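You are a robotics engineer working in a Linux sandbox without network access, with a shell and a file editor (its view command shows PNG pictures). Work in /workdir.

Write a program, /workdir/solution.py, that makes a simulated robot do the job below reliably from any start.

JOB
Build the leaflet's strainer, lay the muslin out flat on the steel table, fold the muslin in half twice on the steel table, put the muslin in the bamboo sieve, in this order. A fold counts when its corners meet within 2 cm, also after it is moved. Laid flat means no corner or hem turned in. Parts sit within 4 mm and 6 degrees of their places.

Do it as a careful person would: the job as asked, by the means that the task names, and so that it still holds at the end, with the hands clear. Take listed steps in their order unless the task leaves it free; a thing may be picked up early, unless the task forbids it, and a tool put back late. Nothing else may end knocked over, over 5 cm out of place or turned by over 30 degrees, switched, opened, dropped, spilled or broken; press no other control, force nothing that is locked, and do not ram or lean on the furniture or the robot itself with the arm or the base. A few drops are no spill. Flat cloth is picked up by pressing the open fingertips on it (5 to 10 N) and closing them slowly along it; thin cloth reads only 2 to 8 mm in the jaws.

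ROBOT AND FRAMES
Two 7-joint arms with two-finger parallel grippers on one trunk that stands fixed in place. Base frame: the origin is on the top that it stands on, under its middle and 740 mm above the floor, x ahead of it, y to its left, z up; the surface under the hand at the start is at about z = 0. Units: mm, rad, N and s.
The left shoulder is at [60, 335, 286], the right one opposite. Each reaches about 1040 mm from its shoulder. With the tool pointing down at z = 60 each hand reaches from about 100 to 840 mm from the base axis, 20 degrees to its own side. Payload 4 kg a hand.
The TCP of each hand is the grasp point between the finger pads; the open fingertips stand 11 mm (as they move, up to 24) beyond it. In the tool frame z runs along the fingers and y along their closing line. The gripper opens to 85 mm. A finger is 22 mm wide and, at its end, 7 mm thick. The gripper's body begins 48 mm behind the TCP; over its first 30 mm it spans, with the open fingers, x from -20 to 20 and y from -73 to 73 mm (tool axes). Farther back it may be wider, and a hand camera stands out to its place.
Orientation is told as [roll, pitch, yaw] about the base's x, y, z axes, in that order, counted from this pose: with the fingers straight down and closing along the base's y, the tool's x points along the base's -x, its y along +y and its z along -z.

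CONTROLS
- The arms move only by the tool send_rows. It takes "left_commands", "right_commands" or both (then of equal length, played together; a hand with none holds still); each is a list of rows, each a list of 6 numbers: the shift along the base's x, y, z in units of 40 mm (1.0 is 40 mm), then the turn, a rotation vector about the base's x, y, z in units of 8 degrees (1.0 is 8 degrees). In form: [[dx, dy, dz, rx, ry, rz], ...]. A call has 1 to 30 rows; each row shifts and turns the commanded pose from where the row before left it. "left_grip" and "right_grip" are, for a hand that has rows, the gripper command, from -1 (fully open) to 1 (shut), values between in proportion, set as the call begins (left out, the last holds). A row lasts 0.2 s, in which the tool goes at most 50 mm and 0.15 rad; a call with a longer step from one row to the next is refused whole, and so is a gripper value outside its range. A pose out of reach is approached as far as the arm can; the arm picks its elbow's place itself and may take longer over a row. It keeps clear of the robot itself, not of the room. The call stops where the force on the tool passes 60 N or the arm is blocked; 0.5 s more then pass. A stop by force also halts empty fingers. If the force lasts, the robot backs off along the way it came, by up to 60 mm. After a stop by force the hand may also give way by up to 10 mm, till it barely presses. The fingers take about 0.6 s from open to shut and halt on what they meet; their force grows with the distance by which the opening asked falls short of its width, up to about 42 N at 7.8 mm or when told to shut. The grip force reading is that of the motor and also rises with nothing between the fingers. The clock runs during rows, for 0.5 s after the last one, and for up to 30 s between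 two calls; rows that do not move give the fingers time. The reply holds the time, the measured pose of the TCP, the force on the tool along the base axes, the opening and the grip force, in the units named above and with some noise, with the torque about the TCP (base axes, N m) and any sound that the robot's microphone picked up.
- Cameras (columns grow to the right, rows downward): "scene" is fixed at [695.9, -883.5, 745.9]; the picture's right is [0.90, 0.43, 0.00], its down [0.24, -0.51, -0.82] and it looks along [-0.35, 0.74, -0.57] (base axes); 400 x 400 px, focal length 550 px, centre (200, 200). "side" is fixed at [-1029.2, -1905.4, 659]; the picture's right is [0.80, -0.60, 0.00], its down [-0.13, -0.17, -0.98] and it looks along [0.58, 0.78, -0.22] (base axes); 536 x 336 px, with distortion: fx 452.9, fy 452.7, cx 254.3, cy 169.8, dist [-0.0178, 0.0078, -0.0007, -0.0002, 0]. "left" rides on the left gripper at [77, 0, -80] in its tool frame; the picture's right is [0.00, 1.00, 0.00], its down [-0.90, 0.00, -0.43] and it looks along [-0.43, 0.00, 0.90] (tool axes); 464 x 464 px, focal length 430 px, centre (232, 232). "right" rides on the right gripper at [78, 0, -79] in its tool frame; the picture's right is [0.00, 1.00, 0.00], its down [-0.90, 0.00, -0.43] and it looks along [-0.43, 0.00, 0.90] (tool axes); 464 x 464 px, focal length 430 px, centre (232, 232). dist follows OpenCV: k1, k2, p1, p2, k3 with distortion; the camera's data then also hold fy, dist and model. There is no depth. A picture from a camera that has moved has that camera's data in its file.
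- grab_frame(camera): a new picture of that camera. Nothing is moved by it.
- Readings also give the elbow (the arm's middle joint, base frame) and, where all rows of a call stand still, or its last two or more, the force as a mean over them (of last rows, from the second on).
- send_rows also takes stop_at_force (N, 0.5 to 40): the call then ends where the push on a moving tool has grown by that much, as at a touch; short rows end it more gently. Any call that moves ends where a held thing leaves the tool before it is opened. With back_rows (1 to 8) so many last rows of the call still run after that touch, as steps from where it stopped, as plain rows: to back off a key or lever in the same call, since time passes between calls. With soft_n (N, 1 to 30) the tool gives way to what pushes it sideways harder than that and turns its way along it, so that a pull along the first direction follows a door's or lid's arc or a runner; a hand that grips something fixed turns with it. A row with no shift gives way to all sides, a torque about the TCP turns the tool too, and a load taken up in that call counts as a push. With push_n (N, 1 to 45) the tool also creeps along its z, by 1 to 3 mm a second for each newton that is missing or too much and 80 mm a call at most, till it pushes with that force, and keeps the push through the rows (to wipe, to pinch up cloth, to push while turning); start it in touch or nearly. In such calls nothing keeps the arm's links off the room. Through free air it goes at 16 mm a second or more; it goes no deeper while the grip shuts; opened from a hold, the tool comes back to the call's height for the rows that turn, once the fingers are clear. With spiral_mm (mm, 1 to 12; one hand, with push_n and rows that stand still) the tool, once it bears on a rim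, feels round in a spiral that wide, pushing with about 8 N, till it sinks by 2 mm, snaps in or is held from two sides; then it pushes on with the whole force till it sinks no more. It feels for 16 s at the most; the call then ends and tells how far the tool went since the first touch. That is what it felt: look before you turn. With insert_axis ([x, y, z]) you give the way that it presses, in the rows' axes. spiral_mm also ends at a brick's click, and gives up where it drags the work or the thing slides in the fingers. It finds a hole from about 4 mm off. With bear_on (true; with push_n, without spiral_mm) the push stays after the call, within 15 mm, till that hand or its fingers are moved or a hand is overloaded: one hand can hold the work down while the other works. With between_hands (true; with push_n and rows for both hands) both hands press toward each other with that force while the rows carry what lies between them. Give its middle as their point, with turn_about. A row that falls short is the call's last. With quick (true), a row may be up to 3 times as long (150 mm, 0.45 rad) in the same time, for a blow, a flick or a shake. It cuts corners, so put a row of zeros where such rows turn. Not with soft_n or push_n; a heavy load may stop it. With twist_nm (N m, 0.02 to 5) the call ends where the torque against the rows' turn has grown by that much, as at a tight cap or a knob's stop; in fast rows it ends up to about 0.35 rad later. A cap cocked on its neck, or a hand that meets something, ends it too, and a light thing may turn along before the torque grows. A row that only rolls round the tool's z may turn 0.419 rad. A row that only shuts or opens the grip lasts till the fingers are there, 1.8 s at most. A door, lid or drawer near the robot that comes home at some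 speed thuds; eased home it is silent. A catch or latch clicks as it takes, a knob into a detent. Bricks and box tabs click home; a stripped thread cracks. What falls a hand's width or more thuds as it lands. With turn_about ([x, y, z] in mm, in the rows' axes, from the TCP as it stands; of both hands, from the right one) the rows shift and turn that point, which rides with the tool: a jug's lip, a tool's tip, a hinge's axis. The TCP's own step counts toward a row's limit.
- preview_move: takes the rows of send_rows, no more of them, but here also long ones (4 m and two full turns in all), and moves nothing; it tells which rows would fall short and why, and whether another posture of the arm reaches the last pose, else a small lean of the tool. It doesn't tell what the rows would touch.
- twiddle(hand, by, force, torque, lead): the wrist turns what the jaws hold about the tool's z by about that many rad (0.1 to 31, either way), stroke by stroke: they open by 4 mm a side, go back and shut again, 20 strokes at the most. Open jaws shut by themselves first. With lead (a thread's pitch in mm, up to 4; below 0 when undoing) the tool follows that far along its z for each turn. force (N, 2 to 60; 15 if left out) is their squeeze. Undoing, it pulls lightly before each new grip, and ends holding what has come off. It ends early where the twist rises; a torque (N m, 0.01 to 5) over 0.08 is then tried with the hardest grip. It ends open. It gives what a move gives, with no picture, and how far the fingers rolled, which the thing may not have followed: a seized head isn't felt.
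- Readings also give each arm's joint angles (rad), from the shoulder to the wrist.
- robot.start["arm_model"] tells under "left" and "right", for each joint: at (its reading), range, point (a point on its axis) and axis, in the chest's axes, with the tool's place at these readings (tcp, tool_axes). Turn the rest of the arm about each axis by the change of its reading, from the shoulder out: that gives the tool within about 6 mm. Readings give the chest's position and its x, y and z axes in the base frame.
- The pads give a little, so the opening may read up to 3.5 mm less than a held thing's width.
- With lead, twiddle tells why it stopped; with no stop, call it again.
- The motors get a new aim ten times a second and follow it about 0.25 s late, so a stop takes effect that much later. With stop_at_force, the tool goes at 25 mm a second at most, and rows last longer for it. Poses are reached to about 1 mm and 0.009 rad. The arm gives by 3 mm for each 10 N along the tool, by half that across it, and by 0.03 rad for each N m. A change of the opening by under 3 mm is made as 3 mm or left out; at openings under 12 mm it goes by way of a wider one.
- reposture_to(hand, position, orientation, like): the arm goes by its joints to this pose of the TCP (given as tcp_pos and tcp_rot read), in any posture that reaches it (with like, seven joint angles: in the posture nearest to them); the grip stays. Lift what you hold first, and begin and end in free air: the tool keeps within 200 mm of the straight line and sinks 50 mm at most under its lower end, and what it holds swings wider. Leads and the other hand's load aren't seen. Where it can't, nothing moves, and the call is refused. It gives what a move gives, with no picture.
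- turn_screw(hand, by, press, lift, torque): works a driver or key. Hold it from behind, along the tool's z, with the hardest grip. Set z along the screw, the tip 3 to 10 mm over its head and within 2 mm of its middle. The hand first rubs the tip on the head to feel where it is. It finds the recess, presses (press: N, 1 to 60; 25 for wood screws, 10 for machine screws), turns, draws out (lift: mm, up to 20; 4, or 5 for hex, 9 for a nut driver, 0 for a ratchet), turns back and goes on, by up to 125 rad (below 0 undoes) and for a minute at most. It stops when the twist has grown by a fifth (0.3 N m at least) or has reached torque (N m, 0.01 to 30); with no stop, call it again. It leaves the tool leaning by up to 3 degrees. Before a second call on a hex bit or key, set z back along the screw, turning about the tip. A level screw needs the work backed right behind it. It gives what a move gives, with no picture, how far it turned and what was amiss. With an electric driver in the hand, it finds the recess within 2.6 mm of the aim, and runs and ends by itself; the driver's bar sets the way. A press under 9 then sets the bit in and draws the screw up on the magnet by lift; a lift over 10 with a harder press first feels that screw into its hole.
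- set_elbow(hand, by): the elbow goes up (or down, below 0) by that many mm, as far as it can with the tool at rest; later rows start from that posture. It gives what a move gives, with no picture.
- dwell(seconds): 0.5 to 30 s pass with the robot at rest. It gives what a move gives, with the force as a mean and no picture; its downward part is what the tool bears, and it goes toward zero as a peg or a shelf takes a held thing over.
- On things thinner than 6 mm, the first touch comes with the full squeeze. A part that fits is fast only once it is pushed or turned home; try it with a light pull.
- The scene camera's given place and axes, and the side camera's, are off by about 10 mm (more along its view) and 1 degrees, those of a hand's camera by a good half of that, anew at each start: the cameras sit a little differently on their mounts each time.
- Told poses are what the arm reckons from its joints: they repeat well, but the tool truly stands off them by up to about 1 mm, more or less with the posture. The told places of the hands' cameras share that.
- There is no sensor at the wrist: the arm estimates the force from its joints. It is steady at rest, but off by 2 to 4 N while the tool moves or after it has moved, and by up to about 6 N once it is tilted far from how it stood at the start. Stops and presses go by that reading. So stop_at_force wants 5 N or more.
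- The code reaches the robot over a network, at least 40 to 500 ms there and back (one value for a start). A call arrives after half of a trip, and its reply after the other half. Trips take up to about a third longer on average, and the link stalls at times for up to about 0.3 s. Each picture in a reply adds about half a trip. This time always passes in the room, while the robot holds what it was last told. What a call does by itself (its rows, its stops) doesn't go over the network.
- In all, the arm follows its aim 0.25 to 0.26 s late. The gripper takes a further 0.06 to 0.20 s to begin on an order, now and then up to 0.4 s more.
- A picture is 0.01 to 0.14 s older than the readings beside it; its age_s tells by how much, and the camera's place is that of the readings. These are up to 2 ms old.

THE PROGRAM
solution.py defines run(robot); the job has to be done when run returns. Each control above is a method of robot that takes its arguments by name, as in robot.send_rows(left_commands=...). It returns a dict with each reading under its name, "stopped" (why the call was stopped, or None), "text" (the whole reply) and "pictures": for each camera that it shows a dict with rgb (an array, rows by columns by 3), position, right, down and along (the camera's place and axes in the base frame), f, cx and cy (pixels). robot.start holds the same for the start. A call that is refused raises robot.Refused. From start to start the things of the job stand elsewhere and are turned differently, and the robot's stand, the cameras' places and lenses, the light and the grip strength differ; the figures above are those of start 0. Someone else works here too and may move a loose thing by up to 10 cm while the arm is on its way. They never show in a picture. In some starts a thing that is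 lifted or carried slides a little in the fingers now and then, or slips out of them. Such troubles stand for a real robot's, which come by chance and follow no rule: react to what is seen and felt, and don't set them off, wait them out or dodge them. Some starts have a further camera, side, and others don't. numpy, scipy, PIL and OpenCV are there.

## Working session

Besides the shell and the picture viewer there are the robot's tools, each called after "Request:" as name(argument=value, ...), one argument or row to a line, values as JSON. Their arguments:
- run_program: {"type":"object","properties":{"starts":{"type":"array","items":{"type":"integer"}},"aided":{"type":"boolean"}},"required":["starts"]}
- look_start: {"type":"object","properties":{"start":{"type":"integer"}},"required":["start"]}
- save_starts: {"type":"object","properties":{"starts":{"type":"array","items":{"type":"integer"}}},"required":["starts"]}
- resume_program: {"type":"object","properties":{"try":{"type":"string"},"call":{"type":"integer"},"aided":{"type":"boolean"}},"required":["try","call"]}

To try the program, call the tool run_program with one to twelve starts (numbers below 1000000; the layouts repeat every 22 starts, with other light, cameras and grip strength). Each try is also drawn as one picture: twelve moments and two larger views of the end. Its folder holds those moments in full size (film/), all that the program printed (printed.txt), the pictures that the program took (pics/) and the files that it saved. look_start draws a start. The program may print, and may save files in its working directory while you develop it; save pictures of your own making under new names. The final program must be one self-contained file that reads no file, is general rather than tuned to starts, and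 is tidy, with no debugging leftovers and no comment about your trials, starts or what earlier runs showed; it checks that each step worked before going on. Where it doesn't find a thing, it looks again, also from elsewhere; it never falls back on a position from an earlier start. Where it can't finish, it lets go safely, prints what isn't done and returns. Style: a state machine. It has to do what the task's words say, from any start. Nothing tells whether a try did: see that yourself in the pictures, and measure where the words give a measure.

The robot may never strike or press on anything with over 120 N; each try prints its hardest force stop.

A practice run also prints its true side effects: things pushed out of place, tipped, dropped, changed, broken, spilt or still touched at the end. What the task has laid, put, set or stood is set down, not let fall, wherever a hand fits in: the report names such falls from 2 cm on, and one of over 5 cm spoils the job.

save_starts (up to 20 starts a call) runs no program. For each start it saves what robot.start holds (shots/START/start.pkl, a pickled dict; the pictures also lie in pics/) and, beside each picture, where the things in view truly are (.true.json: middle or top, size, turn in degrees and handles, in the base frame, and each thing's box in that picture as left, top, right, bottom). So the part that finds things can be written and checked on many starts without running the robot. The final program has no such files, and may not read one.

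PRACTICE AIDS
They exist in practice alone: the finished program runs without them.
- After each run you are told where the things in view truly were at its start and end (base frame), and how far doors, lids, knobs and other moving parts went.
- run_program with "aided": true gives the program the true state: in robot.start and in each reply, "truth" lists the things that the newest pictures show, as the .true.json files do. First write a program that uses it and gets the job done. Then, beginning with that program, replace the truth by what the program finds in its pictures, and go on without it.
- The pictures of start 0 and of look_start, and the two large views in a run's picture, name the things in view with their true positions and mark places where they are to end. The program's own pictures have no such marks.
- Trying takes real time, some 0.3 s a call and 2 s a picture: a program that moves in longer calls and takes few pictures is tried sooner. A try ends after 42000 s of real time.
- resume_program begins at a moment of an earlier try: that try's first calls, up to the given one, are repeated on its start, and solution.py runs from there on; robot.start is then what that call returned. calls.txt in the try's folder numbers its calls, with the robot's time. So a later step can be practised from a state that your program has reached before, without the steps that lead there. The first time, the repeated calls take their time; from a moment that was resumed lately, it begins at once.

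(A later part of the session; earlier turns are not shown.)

```bash
cd /workdir && cat src/60_courses.py src/30_outline.py src/shim.py tmp/r_full.py
```

```text
# ---------------------------------------------------------------- courses for the muslin

HEM = 315            # the muslin's side

# The fingertips' ways down with hanging cloth: how far beyond the middle of its place, how high, and how far pointing back.
SPREADING = ((-234, 330, 0), (-69, 150, 0), (86, 28, 0), (126, 6, 0))
LAYING = ((-234, 330, 0), (-69, 150, 0), (96, 34, 20), (140, 8, 20))
SHORT = 18           # how far a fold stops short for a last look: the cloth can be drawn on, but not pushed back


@dataclass(frozen=True)
class Stack:
    """How to handle the muslin with so many layers."""
    size: tuple
    opening: float   # of the fingers before a pinch
    depth: float     # how far inside an edge the middle between them comes down
    inset: float     # and how far from that edge's ends
    lean: float      # that lets both fingertips bear
    skim: float      # the height at which a fingertip passes just over it
    flap: float      # how far its edge, once smoothed, lies beyond the place where it was let go


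STACKS = (Stack((HEM, HEM), 40, 11, 18, 2, 2.5, 20), Stack((HEM, 152), 44, 13, 18, 3, 4.5, 24), Stack((152, 152), 41, 9, 20, 4, 8, 25))


def widened(poses, span):
    """The two hands' poses, with their fingertips so far apart."""
    way = fingertips(poses["left"]) - fingertips(poses["right"])
    return {hand: p + pose(*SIDE[hand] * unit(way) * (span - length(way)) / 2) for hand, p in poses.items()}


def moved(poses, way, distances):
    """The hands' poses, each moved so far along this way."""
    return {hand: p + pose(*distance * way) for (hand, p), distance in zip(poses.items(), np.broadcast_to(distances, len(poses)))}


def raised(poses, z):
    return {hand: p + pose(z=z) for hand, p in poses.items()}


def plan_course(room, stations, limit=np.inf, give=(45, 45, 35), free=(YAW, PITCH, ROLL)):
    """Leans the hands to suit, at each of these poses of their fingertips. Gives the cost and the hands' poses.

    `give` is the yaw, pitch and roll that cost as much as a pose at the limit. At the first pose, only
    the `free` angles change.
    """
    hands = list(stations[0])
    leans, worst, course = np.zeros((len(hands), 6)), 0.0, []
    for station in stations:
        def poses(leans):
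            return {hand: holding(station[hand] + lean) for hand, lean in zip(hands, leans)}

        def cost(leans, before=leans):
            return awkwardness(room, poses(leans)) + ((np.vstack([leans, leans - before])[:, 3:] / give) ** 2).sum() / 3

        changes = [way * change.reshape(-1, 6) for j, change in enumerate(np.eye(leans.size)) for way in (6, -6)
                   if j % 6 in ((YAW, PITCH, ROLL) if course else free)]
        least, improving = cost(leans), True
        while improving and least > 0.02:
            improving = False
            for change in changes:
                while (value := cost(leans + change)) < least - 0.003:
                    least, leans, improving = value, leans + change, True
        course.append(poses(leans))
        on_the_way = zip(*(between(course[-2:][0][hand], course[-1][hand], 4) for hand in hands))
        worst = max(worst, least, *(awkwardness(room, dict(zip(hands, pair))) for pair in on_the_way))
        if worst > limit:
            return np.inf, None
    return worst, course


# Which hand takes the left end of a line of cloth, and how each is turned to it.
TWO_HANDED = list(itertools.product((HANDS, HANDS[::-1]), itertools.product((90, 270), repeat=2)))


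def line(middle, span, splay=0.0):
    """The poses of the left and the right end of a line that lies across this pose, each so far turned outward."""
    return [placed(middle, pose(0, side * span / 2, 0, side * splay)) for side in (1, -1)]


def plan_line(room, lines, limit=3.0, holds=TWO_HANDED, **options):
    """The easiest way to hold a line of cloth by its ends and take it through these places: cost, hold and course.

    Each place is given as the poses of the line's left and right end.
    """
    best = np.inf, None, None
    for hold in holds:
        stations = [{} for _ in lines]
        for ends, hand, yaw in zip(zip(*lines), *hold):
            tips = [placed(end, pose(yaw=yaw)) for end in ends]
            for station, tip in zip(stations, tips):
                station[hand] = tip + unwound(hand, tips[0]) - tips[0]
        cost, course = plan_course(room, stations, min(limit, best[0]), **options)
        if course:
            best = cost, hold, course
    return best


def edge_pose(left, right):
    """The pose midway between two points that has them to its left and its right."""
    return pose(*(left + right)[:2] / 2, 0, heading(left - right) - 90)


def edge_grip(a, b, stack, flipped=True):
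    """Where to pinch the edge from a to b: the pose midway between the hands, their span, and their line.

    Cloth that trails behind this pose comes to lie flipped, or else with the same face up.
    """
    middle, span = placed(edge_pose(a, b), pose(stack.depth, yaw=0 if flipped else 180)), length(a - b) - 2 * stack.inset
    return middle, span, line(middle + pose(pitch=-stack.lean if flipped else stack.lean), span)


def folding(corners, stack):
    """The way of the first two corners over to the other two."""
    a, b, c, d = corners
    start, span, grip = edge_grip(a, b, stack)
    end = placed(edge_pose(d, c), pose(-stack.flap - SHORT))
    way = pose(*(end - start)[:3], wrap(end[YAW] - start[YAW]))
    arc = ((0.04, 24, 0), (0.25, 76, 0), (0.48, 100, 0), (0.68, 86, 0), (0.88, 48, 5), (1, 18, 20))
    return [grip] + [line(start + share * way + pose(z=z, pitch=tilt), span) for share, z, tilt in arc]


def halved(corners):
    """The corners once the first two lie on the other two, beginning with the crease's ends."""
    a, b, c, d = corners
    return np.array([(a + d) / 2, (b + c) / 2, c, d])


def plan_edge(room, lines, limit=4.0):
    """The cost and the course for taking an edge of the cloth through these lines, pinched square."""
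    return plan_line(room, lines, limit, give=(22, 40, 35), free=(PITCH,))[::2]


def stowing(corners, sieve, turn):
    """The way of the folded muslin's first two corners up and into the sieve, with the rest trailing behind them."""
    a, b, c, d = corners
    start, span, grip = edge_grip(a, b, STACKS[2])
    floor = pose(*sieve[:2], sieve[2] + 4, start[YAW] + wrap(sieve[YAW] + turn - start[YAW]))
    end = STACKS[2].flap - length(a + b - c - d) / 4
    lift = [placed(start, pose(ahead, 0, z)) for ahead, z in ((4, 45), (50, 130), (90, 190))]
    lay = [placed(floor, pose(end + behind, 0, z)) for behind, z in ((140, 215), (140, 140), (65, 88), (20, 42), (0, 8))]
    carry = between(lift[-1], lay[0], 4)[:-1]
    carry[:, 2] = lay[0][2]
    return [grip] + [line(p, span - 3) for p in lift + list(carry) + lay]


def trailing(start, middle, angle, path):
    """The way of a line of cloth up till it hangs free, and its way down this path into a lane."""
    lane = pose(*middle, 0, start[YAW] + wrap(angle - start[YAW]))
    down = [placed(lane, pose(ahead, 0, z, 0, tilt)) for ahead, z, tilt in path]
    up = start + pose(z=down[0][2])
    return [up, *between(up, down[0], 1 + int(abs(lane[YAW] - start[YAW]) / 35))], down


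def lanes_in(room):
    """For each direction of laying, the cost and the best place for the muslin's middle."""
    middles, half = Grid((220, -60), (460, 300), 10).points.reshape(-1, 2), HEM / 2
    rim = half * np.array([p for p in itertools.product(np.linspace(-1, 1, 9), repeat=2) if 1 in np.abs(p)])
    corners = half * box_corners([(-1, 1)] * 2)
    lanes = []
    for angle in range(0, 360, 15):
        def laid(points):
            return middles[:, None] + points @ axes_of(pose(yaw=angle))[:2, :2].T

        def free(points, z):
            return room.distances(at_height(laid(points), z).reshape(-1, 3)).reshape(len(middles), -1)

        needs = ((free(rim, 10), 55, 45), (free(corners, 10), 70, 45), (free(rim, 160), 110, 55),
                 (free(rim - [90, 0], 10), 25, 65), (room.left_edge - laid(corners)[..., 1], 50, 35),
                 (length(laid(corners) - SHOULDER["left"][:2]), 230, 90))
        costs = sum((np.maximum(margin - distances.min(axis=1), 0) / scale) ** 2 for distances, margin, scale in needs)
        costs += (length(middles - [360, 0]) / 900) ** 2
        lanes.append((costs.min(), angle, middles[costs.argmin()]))
    return lanes


def folding_cost(room, angle, middle):
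    """How hard it would be to fold the muslin twice in this lane, first by the hem that was laid down last."""
    corners = to_base(pose(*middle, 0, angle + V['hem']), HEM / 2 * np.array([[1, -1, 0], [1, 1, 0], [-1, 1, 0], [-1, -1, 0]]))[:, :2]
    first, *second = (plan_edge(room, folding(*fold)[::3], 2.5)[0] for fold in
                      [(corners, STACKS[0])] + [(np.roll(halved(corners), k, axis=0), STACKS[1]) for k in (1, 3)])
    return (min(first, 4) + min(*second, 4)) / 2


def shortfall(outline, stack):
    """By how much each of the outline's sides is too short."""
    return np.maximum(np.tile(stack.size, 2) - outline.sides, 0)


def strokes_for(outline, stack, diagonal):
    """Strokes (end, direction, length) out to each corner that is turned in or too near its neighbour."""
    corners, missing = outline.corners, shortfall(outline, stack)
    for k, dent in enumerate(outline.dents):
        hems = unit(corners[k] - corners[[(k + 1) % 4, k - 1]])
        if diagonal and dent > 12:
            yield corners[k] + 8 * hems.sum(axis=0), unit(hems.sum(axis=0)), min(2 * dent + 50, 150)
        for hem, other, short in zip(hems, hems[::-1], missing[[k, k - 1]]):
            if short > 16 or dent > 12 and not diagonal:
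                yield corners[k] - max(14, dent) * other + (15 + short) * hem, hem, min(2 * (dent + short) + 55, 150)


def holds_for(corners, start, outward):
    """The best places for holding the cloth with these corners down against a stroke from this start."""
    places = (start - back * outward + side * aside * across(outward)
              for aside in (0, 40, 70, 100) for back in (140, 180, 110, 85, 60, 35) for side in (1, -1)[:1 + bool(aside)]
              if np.hypot(back, aside) > 80)
    return [place for place in places if cv2.pointPolygonTest(np.float32(corners), place.tolist(), True) > 20][:5]


def hem_cost(outline, a, b):
    """Low where the outline between two tips looks like a whole hem between two corners."""
    span = length(b.place - a.place)
    bulge = (outline.stretch(a, b) - a.place) @ -across(unit(b.place - a.place))
    return (max(HEM - 10 - span, 4 * (span - HEM - 5), 0) / 100 + bulge.max() / 30 - bulge.min() / 100
            + sum(max(tip.angle - 92, (tip.angle - 92) / 6) for tip in (a, b)) / 40)


# ---------------------------------------------------------------- the muslin's outline

FINE = Grid((-20, -340), (700, 520), 1.5)


@dataclass
class Tip:
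    """A place where the outline comes to a point."""
    place: np.ndarray
    outward: np.ndarray
    angle: float
    index: int


@dataclass
class Outline:
    points: np.ndarray   # 2 mm apart, anticlockwise
    hidden: np.ndarray   # those of them beyond which no camera could see

    @cached_property
    def area(self):
        return cv2.contourArea(self.points)

    @cached_property
    def middle(self):
        moments = cv2.moments(self.points)
        return np.array([moments["m10"], moments["m01"]]) / moments["m00"]

    @cached_property
    def box(self):
        """The corners of the smallest rectangle round it, anticlockwise, with a long side first."""
        corners = cv2.boxPoints(cv2.minAreaRect(self.points)).astype(float)
        corners = corners[np.argsort(heading((corners - corners.mean(axis=0)).T))]
        return np.roll(corners, -length(np.diff(corners[:3], axis=0)).argmax(), axis=0)

    @cached_property
    def size(self):
        return length(np.diff(self.box[:3], axis=0))

    @cached_property
    def corners(self):
        """Where the lines of its four sides meet, in the order of the box's corners."""
        lines = []
        for a, b in zip(self.box, np.roll(self.box, -1, axis=0)):
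            along, inside = (self.points - a) @ (b - a) / length(b - a) ** 2, (self.points - self.middle) @ across(b - a)
            side = self.points[(np.abs(along - 0.5) < 0.38) & (inside < 0)]
            way, point = cv2.fitLine(side, cv2.DIST_HUBER, 0, 0.01, 0.01).reshape(2, 2)
            lines.append(np.cross([*point, 1], [*way, 0]))
        meetings = np.cross(np.roll(lines, 1, axis=0), lines)
        return meetings[:, :2] / meetings[:, 2:]

    @cached_property
    def sides(self):
        return length(np.roll(self.corners, -1, axis=0) - self.corners)

    @cached_property
    def dents(self):
        """How far the outline stays from each of its corners."""
        return length(self.corners[:, None] - self.points).min(axis=1)

    @cached_property
    def tips(self):
        behind, ahead = (unit(sum(np.roll(self.points, way * k, axis=0) - self.points for k in range(8, 22)))
                         for way in (1, -1))
        angles = (heading(behind.T) - heading(ahead.T)) % 360
        sharpest = np.min([np.roll(angles, k) for k in range(-11, 12)], axis=0)
        return [Tip(self.points[k].astype(float), -unit(behind[k] + ahead[k]), angles[k], k)
                for k in np.flatnonzero((angles == sharpest) & (angles < 155))]

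    def stretch(self, first, second):
        """The outline's points from one tip on to another."""
        return np.roll(self.points, -first.index, axis=0)[:(second.index - first.index) % len(self.points) + 1]


def find_cloth(views, room):
    """The outline of what is warm in colour in every view of it and has a sharp edge, unlike the steel's reflections."""
    x, y = FINE.points.transpose(2, 0, 1)
    on_table = (x < room.wall - 10) & (y < room.left_edge - 6)
    maps, proofs = [], 0
    for view in views:
        for solid in room.solids():
            view.hide(solid)
        glare = cv2.GaussianBlur(view.rgb[..., 0], (0, 0), 0.8) > 246
        maps.append(view.from_above(np.maximum(view.warmth, np.where(glare, 0.06, -1)), FINE, 2))
        proofs = proofs + view.from_above(2 - glare, FINE, 2)[0]
    seen = on_table & (proofs > 1.5)
    warmth = np.min([np.where(clear, warm, 1) for warm, clear in maps], axis=0) * seen
    disc = cv2.getStructuringElement(cv2.MORPH_ELLIPSE, (9, 9))
    smooth = cv2.GaussianBlur(warmth, (0, 0), 1)
    contrast = np.max([cv2.morphologyEx(cv2.GaussianBlur(warm, (0, 0), 1), cv2.MORPH_GRADIENT, disc)
                       * cv2.erode(np.uint8(clear), disc, iterations=2) for warm, clear in maps], axis=0)
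    best, core = 3.0, None
    for level in np.arange(0.015, 0.061, 0.005):
        patches = cv2.morphologyEx(np.uint8((smooth > level) & (smooth < 0.13)), cv2.MORPH_OPEN, np.ones((3, 3)))
        for rim in cv2.findContours(patches, cv2.RETR_EXTERNAL, cv2.CHAIN_APPROX_NONE)[0]:
            score = (np.minimum(contrast[rim[:, 0, 1], rim[:, 0, 0]], 0.06) - 0.025).sum()
            if score > best and cv2.contourArea(rim) * FINE.cell ** 2 > 2500:
                best, core = score, cv2.fillPoly(np.zeros_like(patches), [rim], 1)
    if core is None:
        return None
    high, low = cv2.dilate(smooth, disc), cv2.erode(smooth, disc)
    edge = (2 * warmth > high + low) & (high - low > 0.025)
    cloth = (cv2.dilate(core, disc) & edge) | cv2.erode(core, np.ones((3, 3)))
    rim = max(cv2.findContours(cloth, cv2.RETR_EXTERNAL, cv2.CHAIN_APPROX_NONE)[0], key=len)[:, 0]
    points = gaussian_filter1d(FINE.place(rim), 1.2, axis=0, mode="wrap")
    run = np.cumsum(length(points - np.roll(points, 1, axis=0)))
    points = np.column_stack([np.interp(np.arange(0, run[-1], 2), run, v, period=run[-1]) for v in points.T])
    hidden = sample(cv2.erode(np.uint8(seen), disc), FINE.pixel(points)[None])[0] < 0.5
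    return Outline(np.float32(points), points[hidden])


def hem_beyond(view, point, outward, reach):
    """How far beyond the point the outermost sharp edge lies in a close view, or None. The steel's reflections are blurred."""
    steps = np.arange(-reach, reach, 0.3)
    lines = point + steps[:, None] * outward + np.arange(-8.5, 9, 0.5)[:, None, None] * across(outward)
    pixels = view.project(at_height(lines, 2))
    colours = sample(np.sqrt(view.balanced), pixels).reshape(7, 5, -1, 3).mean(axis=1)
    colours += 2 * (colours - colours.mean(axis=2, keepdims=True))
    fine, coarse = (gaussian_filter1d(colours, width, axis=1, order=1) for width in (2, 9))
    visible = cv2.erode(sample(view.clear, pixels), np.ones((1, 15))).reshape(7, 5, -1).min(axis=1) > 0.99
    found = []
    for sharpness in (length(fine) - length(coarse)) * visible:
        peaks, _ = find_peaks(sharpness, height=max(0.15, 0.2 * sharpness.max()))
        found.extend(steps[peaks[-1:]])
    if len(found) > 3 and np.sort(np.abs(found - np.median(found)))[3] < 3:
        return np.median(found)
    return None


def edge_beyond(view, point, outward, along):
    """The same for a stretch of edge that leads away from the point, or not a number."""
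    found = [beyond for step in (10, 25, 40) if (beyond := hem_beyond(view, point + step * along, outward, 28)) is not None]
    return np.median(found) if found else np.nan

# ---- practice shim
import re, pickle, time, builtins, traceback, sys
np.set_printoptions(precision=1,suppress=True,linewidth=250)
_f=open('log.txt','w'); _T0=time.time()
class Spy:
    n=0; t=0; truth={}
    def __init__(s,r):
        s.r=r; s.Refused=r.Refused; s.start=r.start
        if 'left_tcp_pos' not in s.start: s.start=r.dwell(seconds=0.5)
        s.last=s.start
    def __getattr__(s,name):
        def call(**k):
            r=getattr(s.r,name)(**k); Spy.n+=1
            if r.get('truth'): Spy.truth=r['truth']
            if name=='grab_frame':
                fr=sys._getframe(1).f_locals.get('self')
                pickle.dump(dict(r,arms={a:b for a,b in s.last.items() if a!='pictures'},mounts=getattr(fr,'mounts',None),casts=getattr(fr,'casts',{})),open(f'p{Spy.n:03d}.pkl','wb'))
            elif 'left_tcp_pos' in r:
                s.last=r; Spy.t=r['t']
                extra=[l for l in r['text'].split('\n') if not l.startswith(('left_','right_','t:','chest','left joints','right joints')) and 'as much as was asked' not in l]
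                if extra or name!='send_rows': note('   !',name,str(extra)[:260])
            return r
        return call
def note(*a): builtins.print(f'[{Spy.n} t{Spy.t:.0f} r{time.time()-_T0:.0f}]',*[round(float(x),2) if isinstance(x,(float,np.floating)) else re.sub(r'(\.\d\d)\d+',r'\1',re.sub(r'np.float\d+|array|\n','',str(x))) for x in a],file=_f,flush=True)
def true(name):
    return [(t['centre'],t['yaw'],t['tilt']) if name!='muslin' else (np.array(t['own_corners'],int).tolist(),t['top_z'],t['lies_open'],sorted(round(float(length(np.subtract(a,b)))) for a,b in itertools.combinations(t['own_corners'],2))) for t in Spy.truth if name in t['name'] and 'centre' in t]
def rel(name,poses,way,corners):
    T=[t['own_corners'] for t in Spy.truth if t['name']=='muslin']
    if not T: return
    C=np.array(T[0]); out=[]
    for h,p in poses.items():
        z=to_base(p,[0,0,-24])[2]*(name=='j'); f=fingertips(p); o=across(way)*np.sign((f-corners.mean(axis=0))@across(way))
        out+=[f"{h[0]}{i}({(q[:2]-f)@way:.0f},{(q[:2]-f)@o:.0f},{q[2]-z:.0f})" for i,q in enumerate(C) if length(q[:2]-f-20*o-(70*way if name=='m' else 0))<(90 if name=='m' else 75)]
    note('rel',name,*out)
def snap(arms,name,poses,way,corners):
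    if Spy.truth:
        for h in poses: arms.look(h)
        note(name,true('muslin')); rel(name[0],poses,way,corners)
def keep(job):
    arms,S,room=job.arms,job.strainer,job.room; note('BUILT')
    pickle.dump(dict(mounts=arms.mounts,casts=arms.casts,leaflet=S.leaflet.pose,pan=S.pan.pose,sieve=S.parts[SIEVE][0].pose,table=(room.wall,room.right_edge,room.left_edge)),open('state.pk','wb'))
V=dict(on=1)
V.update(hem=0,f1=0,f2=1)
def run(robot):
  try:
    k=int(np.sum(robot.start['pictures']['scene']['rgb'][::50,::50]))
    V.update([dict(f1=0,f2=1,hem=0),dict(f1=1,f2=0,hem=180),dict(f1=0,f2=1,hem=0),dict(f1=1,f2=0,hem=0),dict(f1=1,f2=0,hem=180)][k%5]); note('VAR',V)
    job=Job(Spy(robot)); a,f,n=job.states[State.ASSESS]; job.states[State.ASSESS]=(a,f,10); job.run()
  except Exception as e: note(traceback.format_exc()); print('EXC',e)
```

```bash
cd /workdir && cat src/10_geometry.py src/40_motion.py
```

```text
"""Builds the strainer, spreads the muslin, folds it twice and lays it in the sieve.

Lengths are in mm and angles in degrees, in the base frame. A pose is an array
[x, y, z, yaw, pitch, roll]; for a thing, x, y, z is the middle of its underside.
"""
import copy
import itertools
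import re
from collections import Counter
from contextlib import suppress
from dataclasses import dataclass, field
from enum import Enum
from functools import cached_property
from typing import Callable

import cv2
import numpy as np
from scipy.ndimage import gaussian_filter1d
from scipy.optimize import least_squares
from scipy.signal import find_peaks
from scipy.spatial.transform import Rotation

HANDS = ("left", "right")
OTHER = {"left": "right", "right": "left"}
SIDE = {"left": 1, "right": -1}
YAW, PITCH, ROLL = 3, 4, 5


class Setback(Exception):
    """A step did not work, but may be tried again."""


# ---------------------------------------------------------------- geometry

def pose(x=0.0, y=0.0, z=0.0, yaw=0.0, pitch=0.0, roll=0.0):
    return np.array([x, y, z, yaw, pitch, roll], float)


def axes_of(p):
    """The rotation matrix of a pose."""
    (cy, cp, cr), (sy, sp, sr) = np.cos(np.radians(p[3:])), np.sin(np.radians(p[3:]))
    return np.array([[cy * cp, cy * sp * sr - sy * cr, cy * sp * cr + sy * sr],
                     [sy * cp, sy * sp * sr + cy * cr, sy * sp * cr - cy * sr],
                     [-sp, cp * sr, cp * cr]])


def to_base(p, points):
    return np.asarray(points, float) @ axes_of(p).T + p[:3]


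def to_local(p, points):
    return (np.asarray(points, float) - p[:3]) @ axes_of(p)


def pose_from(place, axes, yaw_near):
    roll, pitch, yaw = Rotation.from_matrix(axes).as_euler("xyz", degrees=True)
    return pose(*place, yaw_near + wrap(yaw - yaw_near), pitch, roll)


def placed(frame, local):
    """A pose that is given in this frame, in the base frame."""
    return pose_from(to_base(frame, local[:3]), axes_of(frame) @ axes_of(local), frame[3] + local[3])


def seen_from(frame, p):
    """A pose that is given in the base frame, in this frame."""
    return pose_from(to_local(frame, p[:3]), axes_of(frame).T @ axes_of(p), p[3] - frame[3])


def wrap(angle, period=360.0):
    return (angle + period / 2) % period - period / 2


def length(v):
    return np.linalg.norm(v, axis=-1)


def unit(v):
    v = np.asarray(v, float)
    return v / (length(v)[..., None] + 1e-9)


def heading(v):
    return np.degrees(np.arctan2(v[1], v[0]))


def direction(angle):
    return np.array([np.cos(np.radians(angle)), np.sin(np.radians(angle))])


def across(v):
    """A vector of the plane, turned a quarter to the left."""
    return np.stack([-v[..., 1], v[..., 0]], axis=-1)


def at_height(points, z):
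    points = np.asarray(points, float)[..., :2]
    return np.concatenate([points, np.broadcast_to(z, points.shape[:-1])[..., None]], axis=-1)


def box_corners(box):
    return np.array(list(itertools.product(*box)), float)


def between(a, b, count):
    """So many evenly spaced poses after a, up to b."""
    return a + np.multiply.outer(np.arange(1, count + 1) / count, b - a)


# ---------------------------------------------------------------- room and reach

SHOULDER = {hand: np.array([60.0, 335.0 * SIDE[hand], 286.0]) for hand in HANDS}
UPPER_ARM, FOREARM, HAND_LENGTH = 421, 314, 310
WIDE_OPEN, PINCH_OPENING = 85, 36
FINGERTIPS = 24   # how far the shut fingertips stand beyond the grasp point
PARKED = {"left": pose(400, 420, 320, 150), "right": pose(400, -440, 320, 210)}


def holding(tip):
    """The hand's pose in which its fingertips have this pose, with their lowest edge at its height."""
    edge = np.abs(axes_of(tip)[2, :2]) @ [11, 8]
    return pose(*to_base(tip, [0, 0, FINGERTIPS]) + [0, 0, edge], *tip[3:])


def fingertips(p):
    return to_base(p, [0, 0, -FINGERTIPS])[:2]


def hand_balls(p, opening):
    """Balls (x, y, z, radius) that fill a hand, its camera and its wrist."""
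    finger = opening / 2
    balls = [(-78, 0, 100, 20), (45, 0, 105, 24), (0, 0, 125, 40), (0, 0, 175, 38), (0, 0, 225, 38),
             (0, 0, 275, 48), (0, 0, 310, 55)]
    for side in (-1, 1):
        balls += [(-55, 28 * side, 155, 26), (0, 48 * side, 72, 22), (0, (finger + 18) * side, 32, 17),
                  (0, (finger + 2) * side, -6, 10)]
    balls = np.array(balls, float)
    return np.column_stack([to_base(p, balls[:, :3]), balls[:, 3]])


def gap(balls, others):
    return (length(balls[:, None, :3] - others[:, :3]) - balls[:, None, 3] - others[:, 3]).min()


def wrist_of(hand, p):
    """Where the wrist is, from the shoulder."""
    return to_base(p, [0, 0, HAND_LENGTH]) - SHOULDER[hand]


def unwound(hand, p):
    """The pose with its yaw counted within the one turn that the wrist can make."""
    bearing = heading(wrist_of(hand, p))
    return pose(*p[:3], bearing + (p[3] - bearing) % 360, *p[4:])


def forearm_to(wrist):
    """The forearm's direction, with the elbow up."""
    reach = length(wrist)
    bend = np.clip((FOREARM ** 2 + reach ** 2 - UPPER_ARM ** 2) / (2 * FOREARM * reach), -1, 1)
    slope = np.arcsin(wrist[2] / reach) - np.arccos(bend)
    return np.append(unit(wrist[:2]) * np.cos(slope), np.sin(slope))


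def arm_balls(hand, p, opening):
    """Balls that fill an arm and its hand."""
    wrist = wrist_of(hand, p)
    elbow = wrist - FOREARM * forearm_to(wrist)
    points = np.vstack([between(wrist, elbow, 4), between(elbow, 0.5 * elbow, 2)])
    return np.vstack([hand_balls(p, opening), np.column_stack([points + SHOULDER[hand], np.full(len(points), 55)])])


def strain(hand, p):
    """0 where the arm takes this pose with ease, 1 or more at its limits."""
    wrist = wrist_of(hand, p)
    reach, out = length(wrist), length(wrist[:2])
    kink = np.degrees(np.arccos(np.clip(-forearm_to(wrist) @ axes_of(p)[:, 2], -1, 1)))
    twist = abs(p[3] - heading(wrist) - 180)
    return max(0.0, (300 - reach) / 45, (reach - 680) / 42, (270 - out) / 110, (kink - 95) / 20,
               (twist - 140) / 30, (abs(heading(wrist)) - 80) / 30)


class Room:
    """What the hands have to keep clear of."""

    POSTS = ((0, 0, 62, 120), (0, 0, 35, 800), (60, 330, 50, 340), (60, -330, 50, 340))  # x, y, radius, height

    def __init__(self):
        self.wall, self.right_edge, self.left_edge = np.inf, -np.inf, np.inf
        self.things = []

    def distances(self, points, ignore=()):
        """From each point to the nearest obstacle other than the table top."""
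        nearest = self.wall - points[:, 0]
        for x, y, radius, height in self.POSTS:
            nearest = np.minimum(nearest, np.maximum(length(points[:, :2] - [x, y]) - radius, points[:, 2] - height))
        for thing in self.things:
            if thing not in ignore:
                local = to_local(thing.pose, points)
                for low, high in np.transpose(thing.shape.boxes, (0, 2, 1)):
                    beyond = np.maximum(low - local, local - high)
                    nearest = np.minimum(nearest, length(np.maximum(beyond, 0)) + np.minimum(beyond.max(axis=1), 0))
        return nearest

    def solids(self):
        """The corners of everything that may block a view."""
        ring = direction(np.arange(0, 360, 30)).T
        posts = [np.vstack([at_height([x, y] + radius * ring, z) for z in (0, min(height, 340))])
                 for x, y, radius, height in self.POSTS]
        return posts + [thing.solids(4)[0] if thing.shape is LEAFLET else np.vstack(thing.solids(4)) for thing in self.things]

    def clearance(self, balls, ignore=()):
        return (self.distances(balls[:, :3], ignore) - balls[:, 3]).min()


def awkwardness(room, poses, ignore=()):
    """Near 0 where the hands take these poses with ease and in the clear, over 1 at the limit."""
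    cost, bodies = 0.0, []
    for hand, p in poses.items():
        balls = arm_balls(hand, p, PINCH_OPENING)
        radii = balls[:, 3]
        free = np.minimum(room.distances(balls[:, :3], ignore), np.where(radii > 10, balls[:, 2], np.inf)) - radii
        cost += strain(hand, p) ** 4 + 7 * max(0, 1 - (free / np.clip(1.3 * radii - 5, 12, 32)).min()) ** 2
        bodies.append(balls)
    if len(poses) > 1:
        crossed = (poses["right"] - poses["left"])[1]
        cost += (max(0, 35 - gap(*bodies)) / 18) ** 2 + (max(0, crossed) / 200) ** 2
    return cost


def find_way(start, goal, clear, moving):
    """Waypoints for a pair of hands: straight, else over the top, else where branches from both ends meet."""
    if clear(start, goal):
        return [goal]
    trees = [[start]], [[goal]]
    for rise in (0, 70, 150):
        up, over = start.copy(), goal.copy()
        up[:, 2] = over[:, 2] = np.maximum(start, goal)[:, 2] + rise * moving[:, 0]
        if clear(start, up) and clear(goal, over):
            if clear(up, over):
                return [up, over, goal]
            trees[0].append([start, up])
            trees[1].append([goal, over])
    chance = np.random.default_rng(0)
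    for k in range(2500):
        near, far = trees[k % 2], trees[1 - k % 2]
        branch = near[int(len(near) * chance.random() ** 2)]
        stride = chance.normal(size=(2, 6)) * pose(70, 70, 60, 25) * chance.random()
        node = branch[-1] + chance.random((2, 6)) ** 3 * (far[0][0] - branch[-1]) + moving * stride
        if clear(branch[-1], node):
            near.append(branch + [node])
            other = min(far, key=lambda other: length(other[-1] - node).sum() * (1 + chance.random()))
            if clear(node, other[-1]):
                way, kept = (near[-1] + other[::-1])[::1 - 2 * (k % 2)], [0]
                while kept[-1] < len(way) - 1:
                    reached = (j for j in range(len(way) - 1, kept[-1] + 1, -1) if clear(way[kept[-1]], way[j]))
                    kept.append(next(reached, kept[-1] + 1))
                return [way[j] for j in kept[1:]]
    return None


def eye_pose(target, distance, yaw, tilt=0.0):
    """The hand's pose in which its camera looks at the target, so far tilted from straight down."""
    p = pose(yaw=yaw, pitch=25.5 - tilt)
    p[:3] = to_base(pose(*target, yaw, -tilt), [0, 0, distance]) - axes_of(p) @ [-77, 0, 80]
    return p


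# ---------------------------------------------------------------- the arms

class Slipped(Setback):
    """What a hand held has left it."""


class Arms:
    def __init__(self, robot, room):
        self.robot, self.room = robot, room
        self.readings = robot.start
        self.mounts = {hand: pose() for hand in HANDS}
        self.casts = {}
        self.last_yaw = {hand: 180.0 for hand in HANDS}

    def pose(self, hand):
        roll, pitch, yaw = np.degrees(self.readings[hand + "_tcp_rot"])
        yaw = self.last_yaw[hand] + wrap(yaw - self.last_yaw[hand])
        return pose(*self.readings[hand + "_tcp_pos"], yaw, pitch, roll)

    def opening(self, hand):
        return self.readings[hand + "_gripper_width"]

    def force(self, hand):
        return np.array(self.readings[hand + "_contact_force"], float)

    def balls(self, hand):
        return hand_balls(self.pose(hand), self.opening(hand))

    def play(self, paths, grips=None, despite_slips=False, **options):
        """Takes the hands through their poses, one a row. Tells whether a touch ended it early."""
        options.update({hand + "_grip": 1 - 2 * opening / WIDE_OPEN for hand, opening in (grips or {}).items()})
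        done, aims = 0, {hand: self.pose(hand) for hand in paths}
        while done < max(map(len, paths.values())):
            commands = {}
            for hand, path in paths.items():
                poses = np.vstack([aims[hand], path[done:done + 30]])
                turns = Rotation.from_matrix([axes_of(b) @ axes_of(a).T for a, b in zip(poses, poses[1:])])
                rows = np.hstack([np.diff(poses[:, :3], axis=0) / 40, turns.as_rotvec(degrees=True) / 8])
                commands[hand + "_commands"], aims[hand] = rows.tolist(), poses[-1]
            self.readings = self.robot.send_rows(**commands, **options)
            stopped = self.readings["stopped"]
            row = re.search(r"stopped in row (\d+)", self.readings["text"])
            done += int(row[1]) if row else 30
            self.last_yaw.update({hand: path[:done][-1][YAW] for hand, path in paths.items()})
            if stopped and "left the tool" in stopped:
                if not despite_slips:
                    raise Slipped(stopped)
                aims = {hand: self.pose(hand) for hand in paths}
            elif stopped:
                if not options.keys() & {"stop_at_force", "spiral_mm"}:
                    raise Setback(stopped)
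                return True
        return False

    def move(self, routes, step=45.0, grips=None, rest=1, **options):
        """Moves each hand in straight lines through its pose or poses, `step` mm a row."""
        routes = {hand: np.vstack([self.pose(hand), route]) for hand, route in routes.items()}
        paths = {hand: [] for hand in routes}
        for k in range(1, max(map(len, routes.values()))):
            legs = {hand: route[[min(k - 1, len(route) - 1), min(k, len(route) - 1)]] for hand, route in routes.items()}
            count = max(max(length((b - a)[:3]) / step, length((b - a)[3:]) / 7.5) for a, b in legs.values())
            for hand, (a, b) in legs.items():
                paths[hand].extend(between(a, b, int(count) + 1))
        return self.play({hand: path + path[-1:] * rest for hand, path in paths.items()}, grips, **options)

    def shift(self, hands, by, **options):
        return self.move({hand: self.pose(hand) + pose(*by) for hand in hands}, **options)

    def grip(self, hands, opening, **options):
        self.shift(hands, (0, 0, 0), grips={hand: opening for hand in hands}, **{"rest": 0, **options})

    def route(self, goals, opening=None, load=None, ignore=()):
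        """For each of these hands, the poses by which it gets to its goal in the clear, with the balls of its load."""
        start = np.array([self.pose(hand) for hand in HANDS])
        goal = np.array([goals.get(hand, p) for hand, p in zip(HANDS, start)])

        def trouble(pair):
            bodies, values = [], []
            for hand, p in zip(HANDS, pair):
                balls = arm_balls(hand, p, opening if hand in goals and opening else self.opening(hand))
                if hand in goals and load is not None:
                    balls = np.vstack([balls, np.column_stack([to_base(p, load[:, :3]), load[:, 3]])])
                if hand in goals:
                    values += [15 - self.room.clearance(balls, ignore), 70 - (balls[:, 2] - balls[:, 3]).min(),
                               30 * (strain(hand, p) - 0.9)]
                bodies.append(balls)
            return np.array(values + [20 - gap(*bodies)])

        ends = [(end, np.maximum(trouble(end), 0) + 2) for end in (start, goal)]

        def limits(pair):
            """Only near its ends may the way be as tight as they are."""
            return np.max([tight if length((pair - end)[:, :3]).max() < 90 else np.minimum(tight, 10) for end, tight in ends], axis=0)

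        def clear(a, b):
            pairs = between(a, b, int(length(b - a).max() / 20) + 1)
            return all((trouble(pair) < limits(pair)).all() for pair in itertools.chain(pairs[::-5], pairs))

        way = find_way(start, goal, clear, np.array([[hand in goals] for hand in HANDS]))
        if way is None:
            raise Setback("there is no clear way for the hands")
        return {hand: [pair[HANDS.index(hand)] for pair in way] for hand in goals}

    def travel(self, goals, opening=None):
        """Takes empty hands through free air, and straightens an arm whose elbow has drifted on the way."""
        grips = None if opening is None else {hand: opening for hand in goals}
        self.move(self.route(goals, opening), grips=grips, rest=2)
        for hand, goal in goals.items():
            awry = abs(self.readings[hand + "_joint angles"][2]) > 0.9 or length(self.pose(hand) - goal) > 8
            balls = self.balls(hand)
            if awry and goal[2] > 200 and min(self.room.clearance(balls), gap(balls, self.balls(OTHER[hand]))) > 90:
                with suppress(self.robot.Refused):
                    self.reposture(hand, goal)
        self.check_arrival(goals)

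    def check_arrival(self, goals):
        for hand, goal in goals.items():
            if length(self.pose(hand) - goal) > 8:
                raise Setback(f"the {hand} hand fell short of its place")

    def reposture(self, hand, p):
        """Goes to a pose in free air, with the elbow up and the wrist unwound."""
        bearing = heading(wrist_of(hand, p))
        like = [-SIDE[hand] * np.radians(bearing), 0.2, 0, 1.6, 0, 1.3, -SIDE[hand] * np.radians(p[3] - bearing - 180)]
        self.readings = self.robot.reposture_to(hand=hand, position=p[:3].tolist(), like=[float(v) for v in like],
                                                orientation=np.radians(wrap(p[:2:-1])).tolist())
        self.last_yaw[hand] = p[3]

    def park(self, *hands):
        away = {hand: PARKED[hand] for hand in hands if length(self.pose(hand) - PARKED[hand]) > 8}
        if away:
            self.travel(away)

    def drag(self, hand, p, by):
        """Presses the shut fingertips on what lies under them in this pose, and slides it over the table."""
        self.park(OTHER[hand])
        self.travel({hand: p + pose(z=70)}, 0)
        self.move({hand: p + pose(z=4)}, step=10, stop_at_force=9)
        self.shift([hand], (0, 0, 0), rest=4, push_n=7)
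        self.shift([hand], (*by, 0), step=10, push_n=7)
        self.shift([hand], (0, 0, 70), step=25)

    def settle(self):
        """Sets down whatever the hands hold, and lifts them clear."""
        holders = [hand for hand in HANDS if 0.4 < self.opening(hand) < 22]
        if holders:
            self.shift(holders, (0, 0, 28 - min(self.pose(hand)[2] for hand in holders)), step=10,
                       stop_at_force=9, despite_slips=True)
            self.grip(holders, PINCH_OPENING, rest=1)
        low = [hand for hand in HANDS if self.pose(hand)[2] < 200]
        if low:
            self.shift(low, (0, 0, 70), step=25)

    def viewpoint(self, hand, target, distance, yaws=range(0, 360, 30), tilts=(0, 12, 25)):
        """The easiest pose for looking at the target, from nearer if need be. The first of the tilts is preferred."""
        def cost(p):
            balls = hand_balls(p, WIDE_OPEN)
            tight = max(0, 30 - self.room.clearance(balls), 50 - gap(balls, self.balls(OTHER[hand])))
            return (3 * strain(hand, p) ** 2 + tight / 10 + abs(p[3] - self.pose(hand)[3]) / 400
                    + abs(p[4] - poses[0][4]) / 60)

        for nearer in range(0, 121, 30):
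            poses = [unwound(hand, eye_pose(target, distance - nearer, yaw, tilt)) for tilt in tilts for yaw in yaws]
            best = min(poses, key=cost)
            if strain(hand, best) < 0.85:
                break
        return best

    def look(self, hand):
        picture = self.robot.grab_frame(camera=hand)["pictures"][hand]
        view = View(picture, hand, self.mounts[hand], self.casts.get(hand))
        for box in finger_boxes(self.opening(hand)):
            view.hide(to_base(self.pose(hand), box_corners(box)))
        for *centre, radius in self.balls(OTHER[hand]):
            view.hide(centre + box_corners([(-radius, radius)] * 3) @ view.told_axes.T)
        return view

    def look_from(self, viewpoints):
        self.travel(viewpoints, WIDE_OPEN)
        return [self.look(hand) for hand in viewpoints]

    def look_at(self, hand, *where, **how):
        return self.look_from({hand: self.viewpoint(hand, *where, **how)})[0]
```

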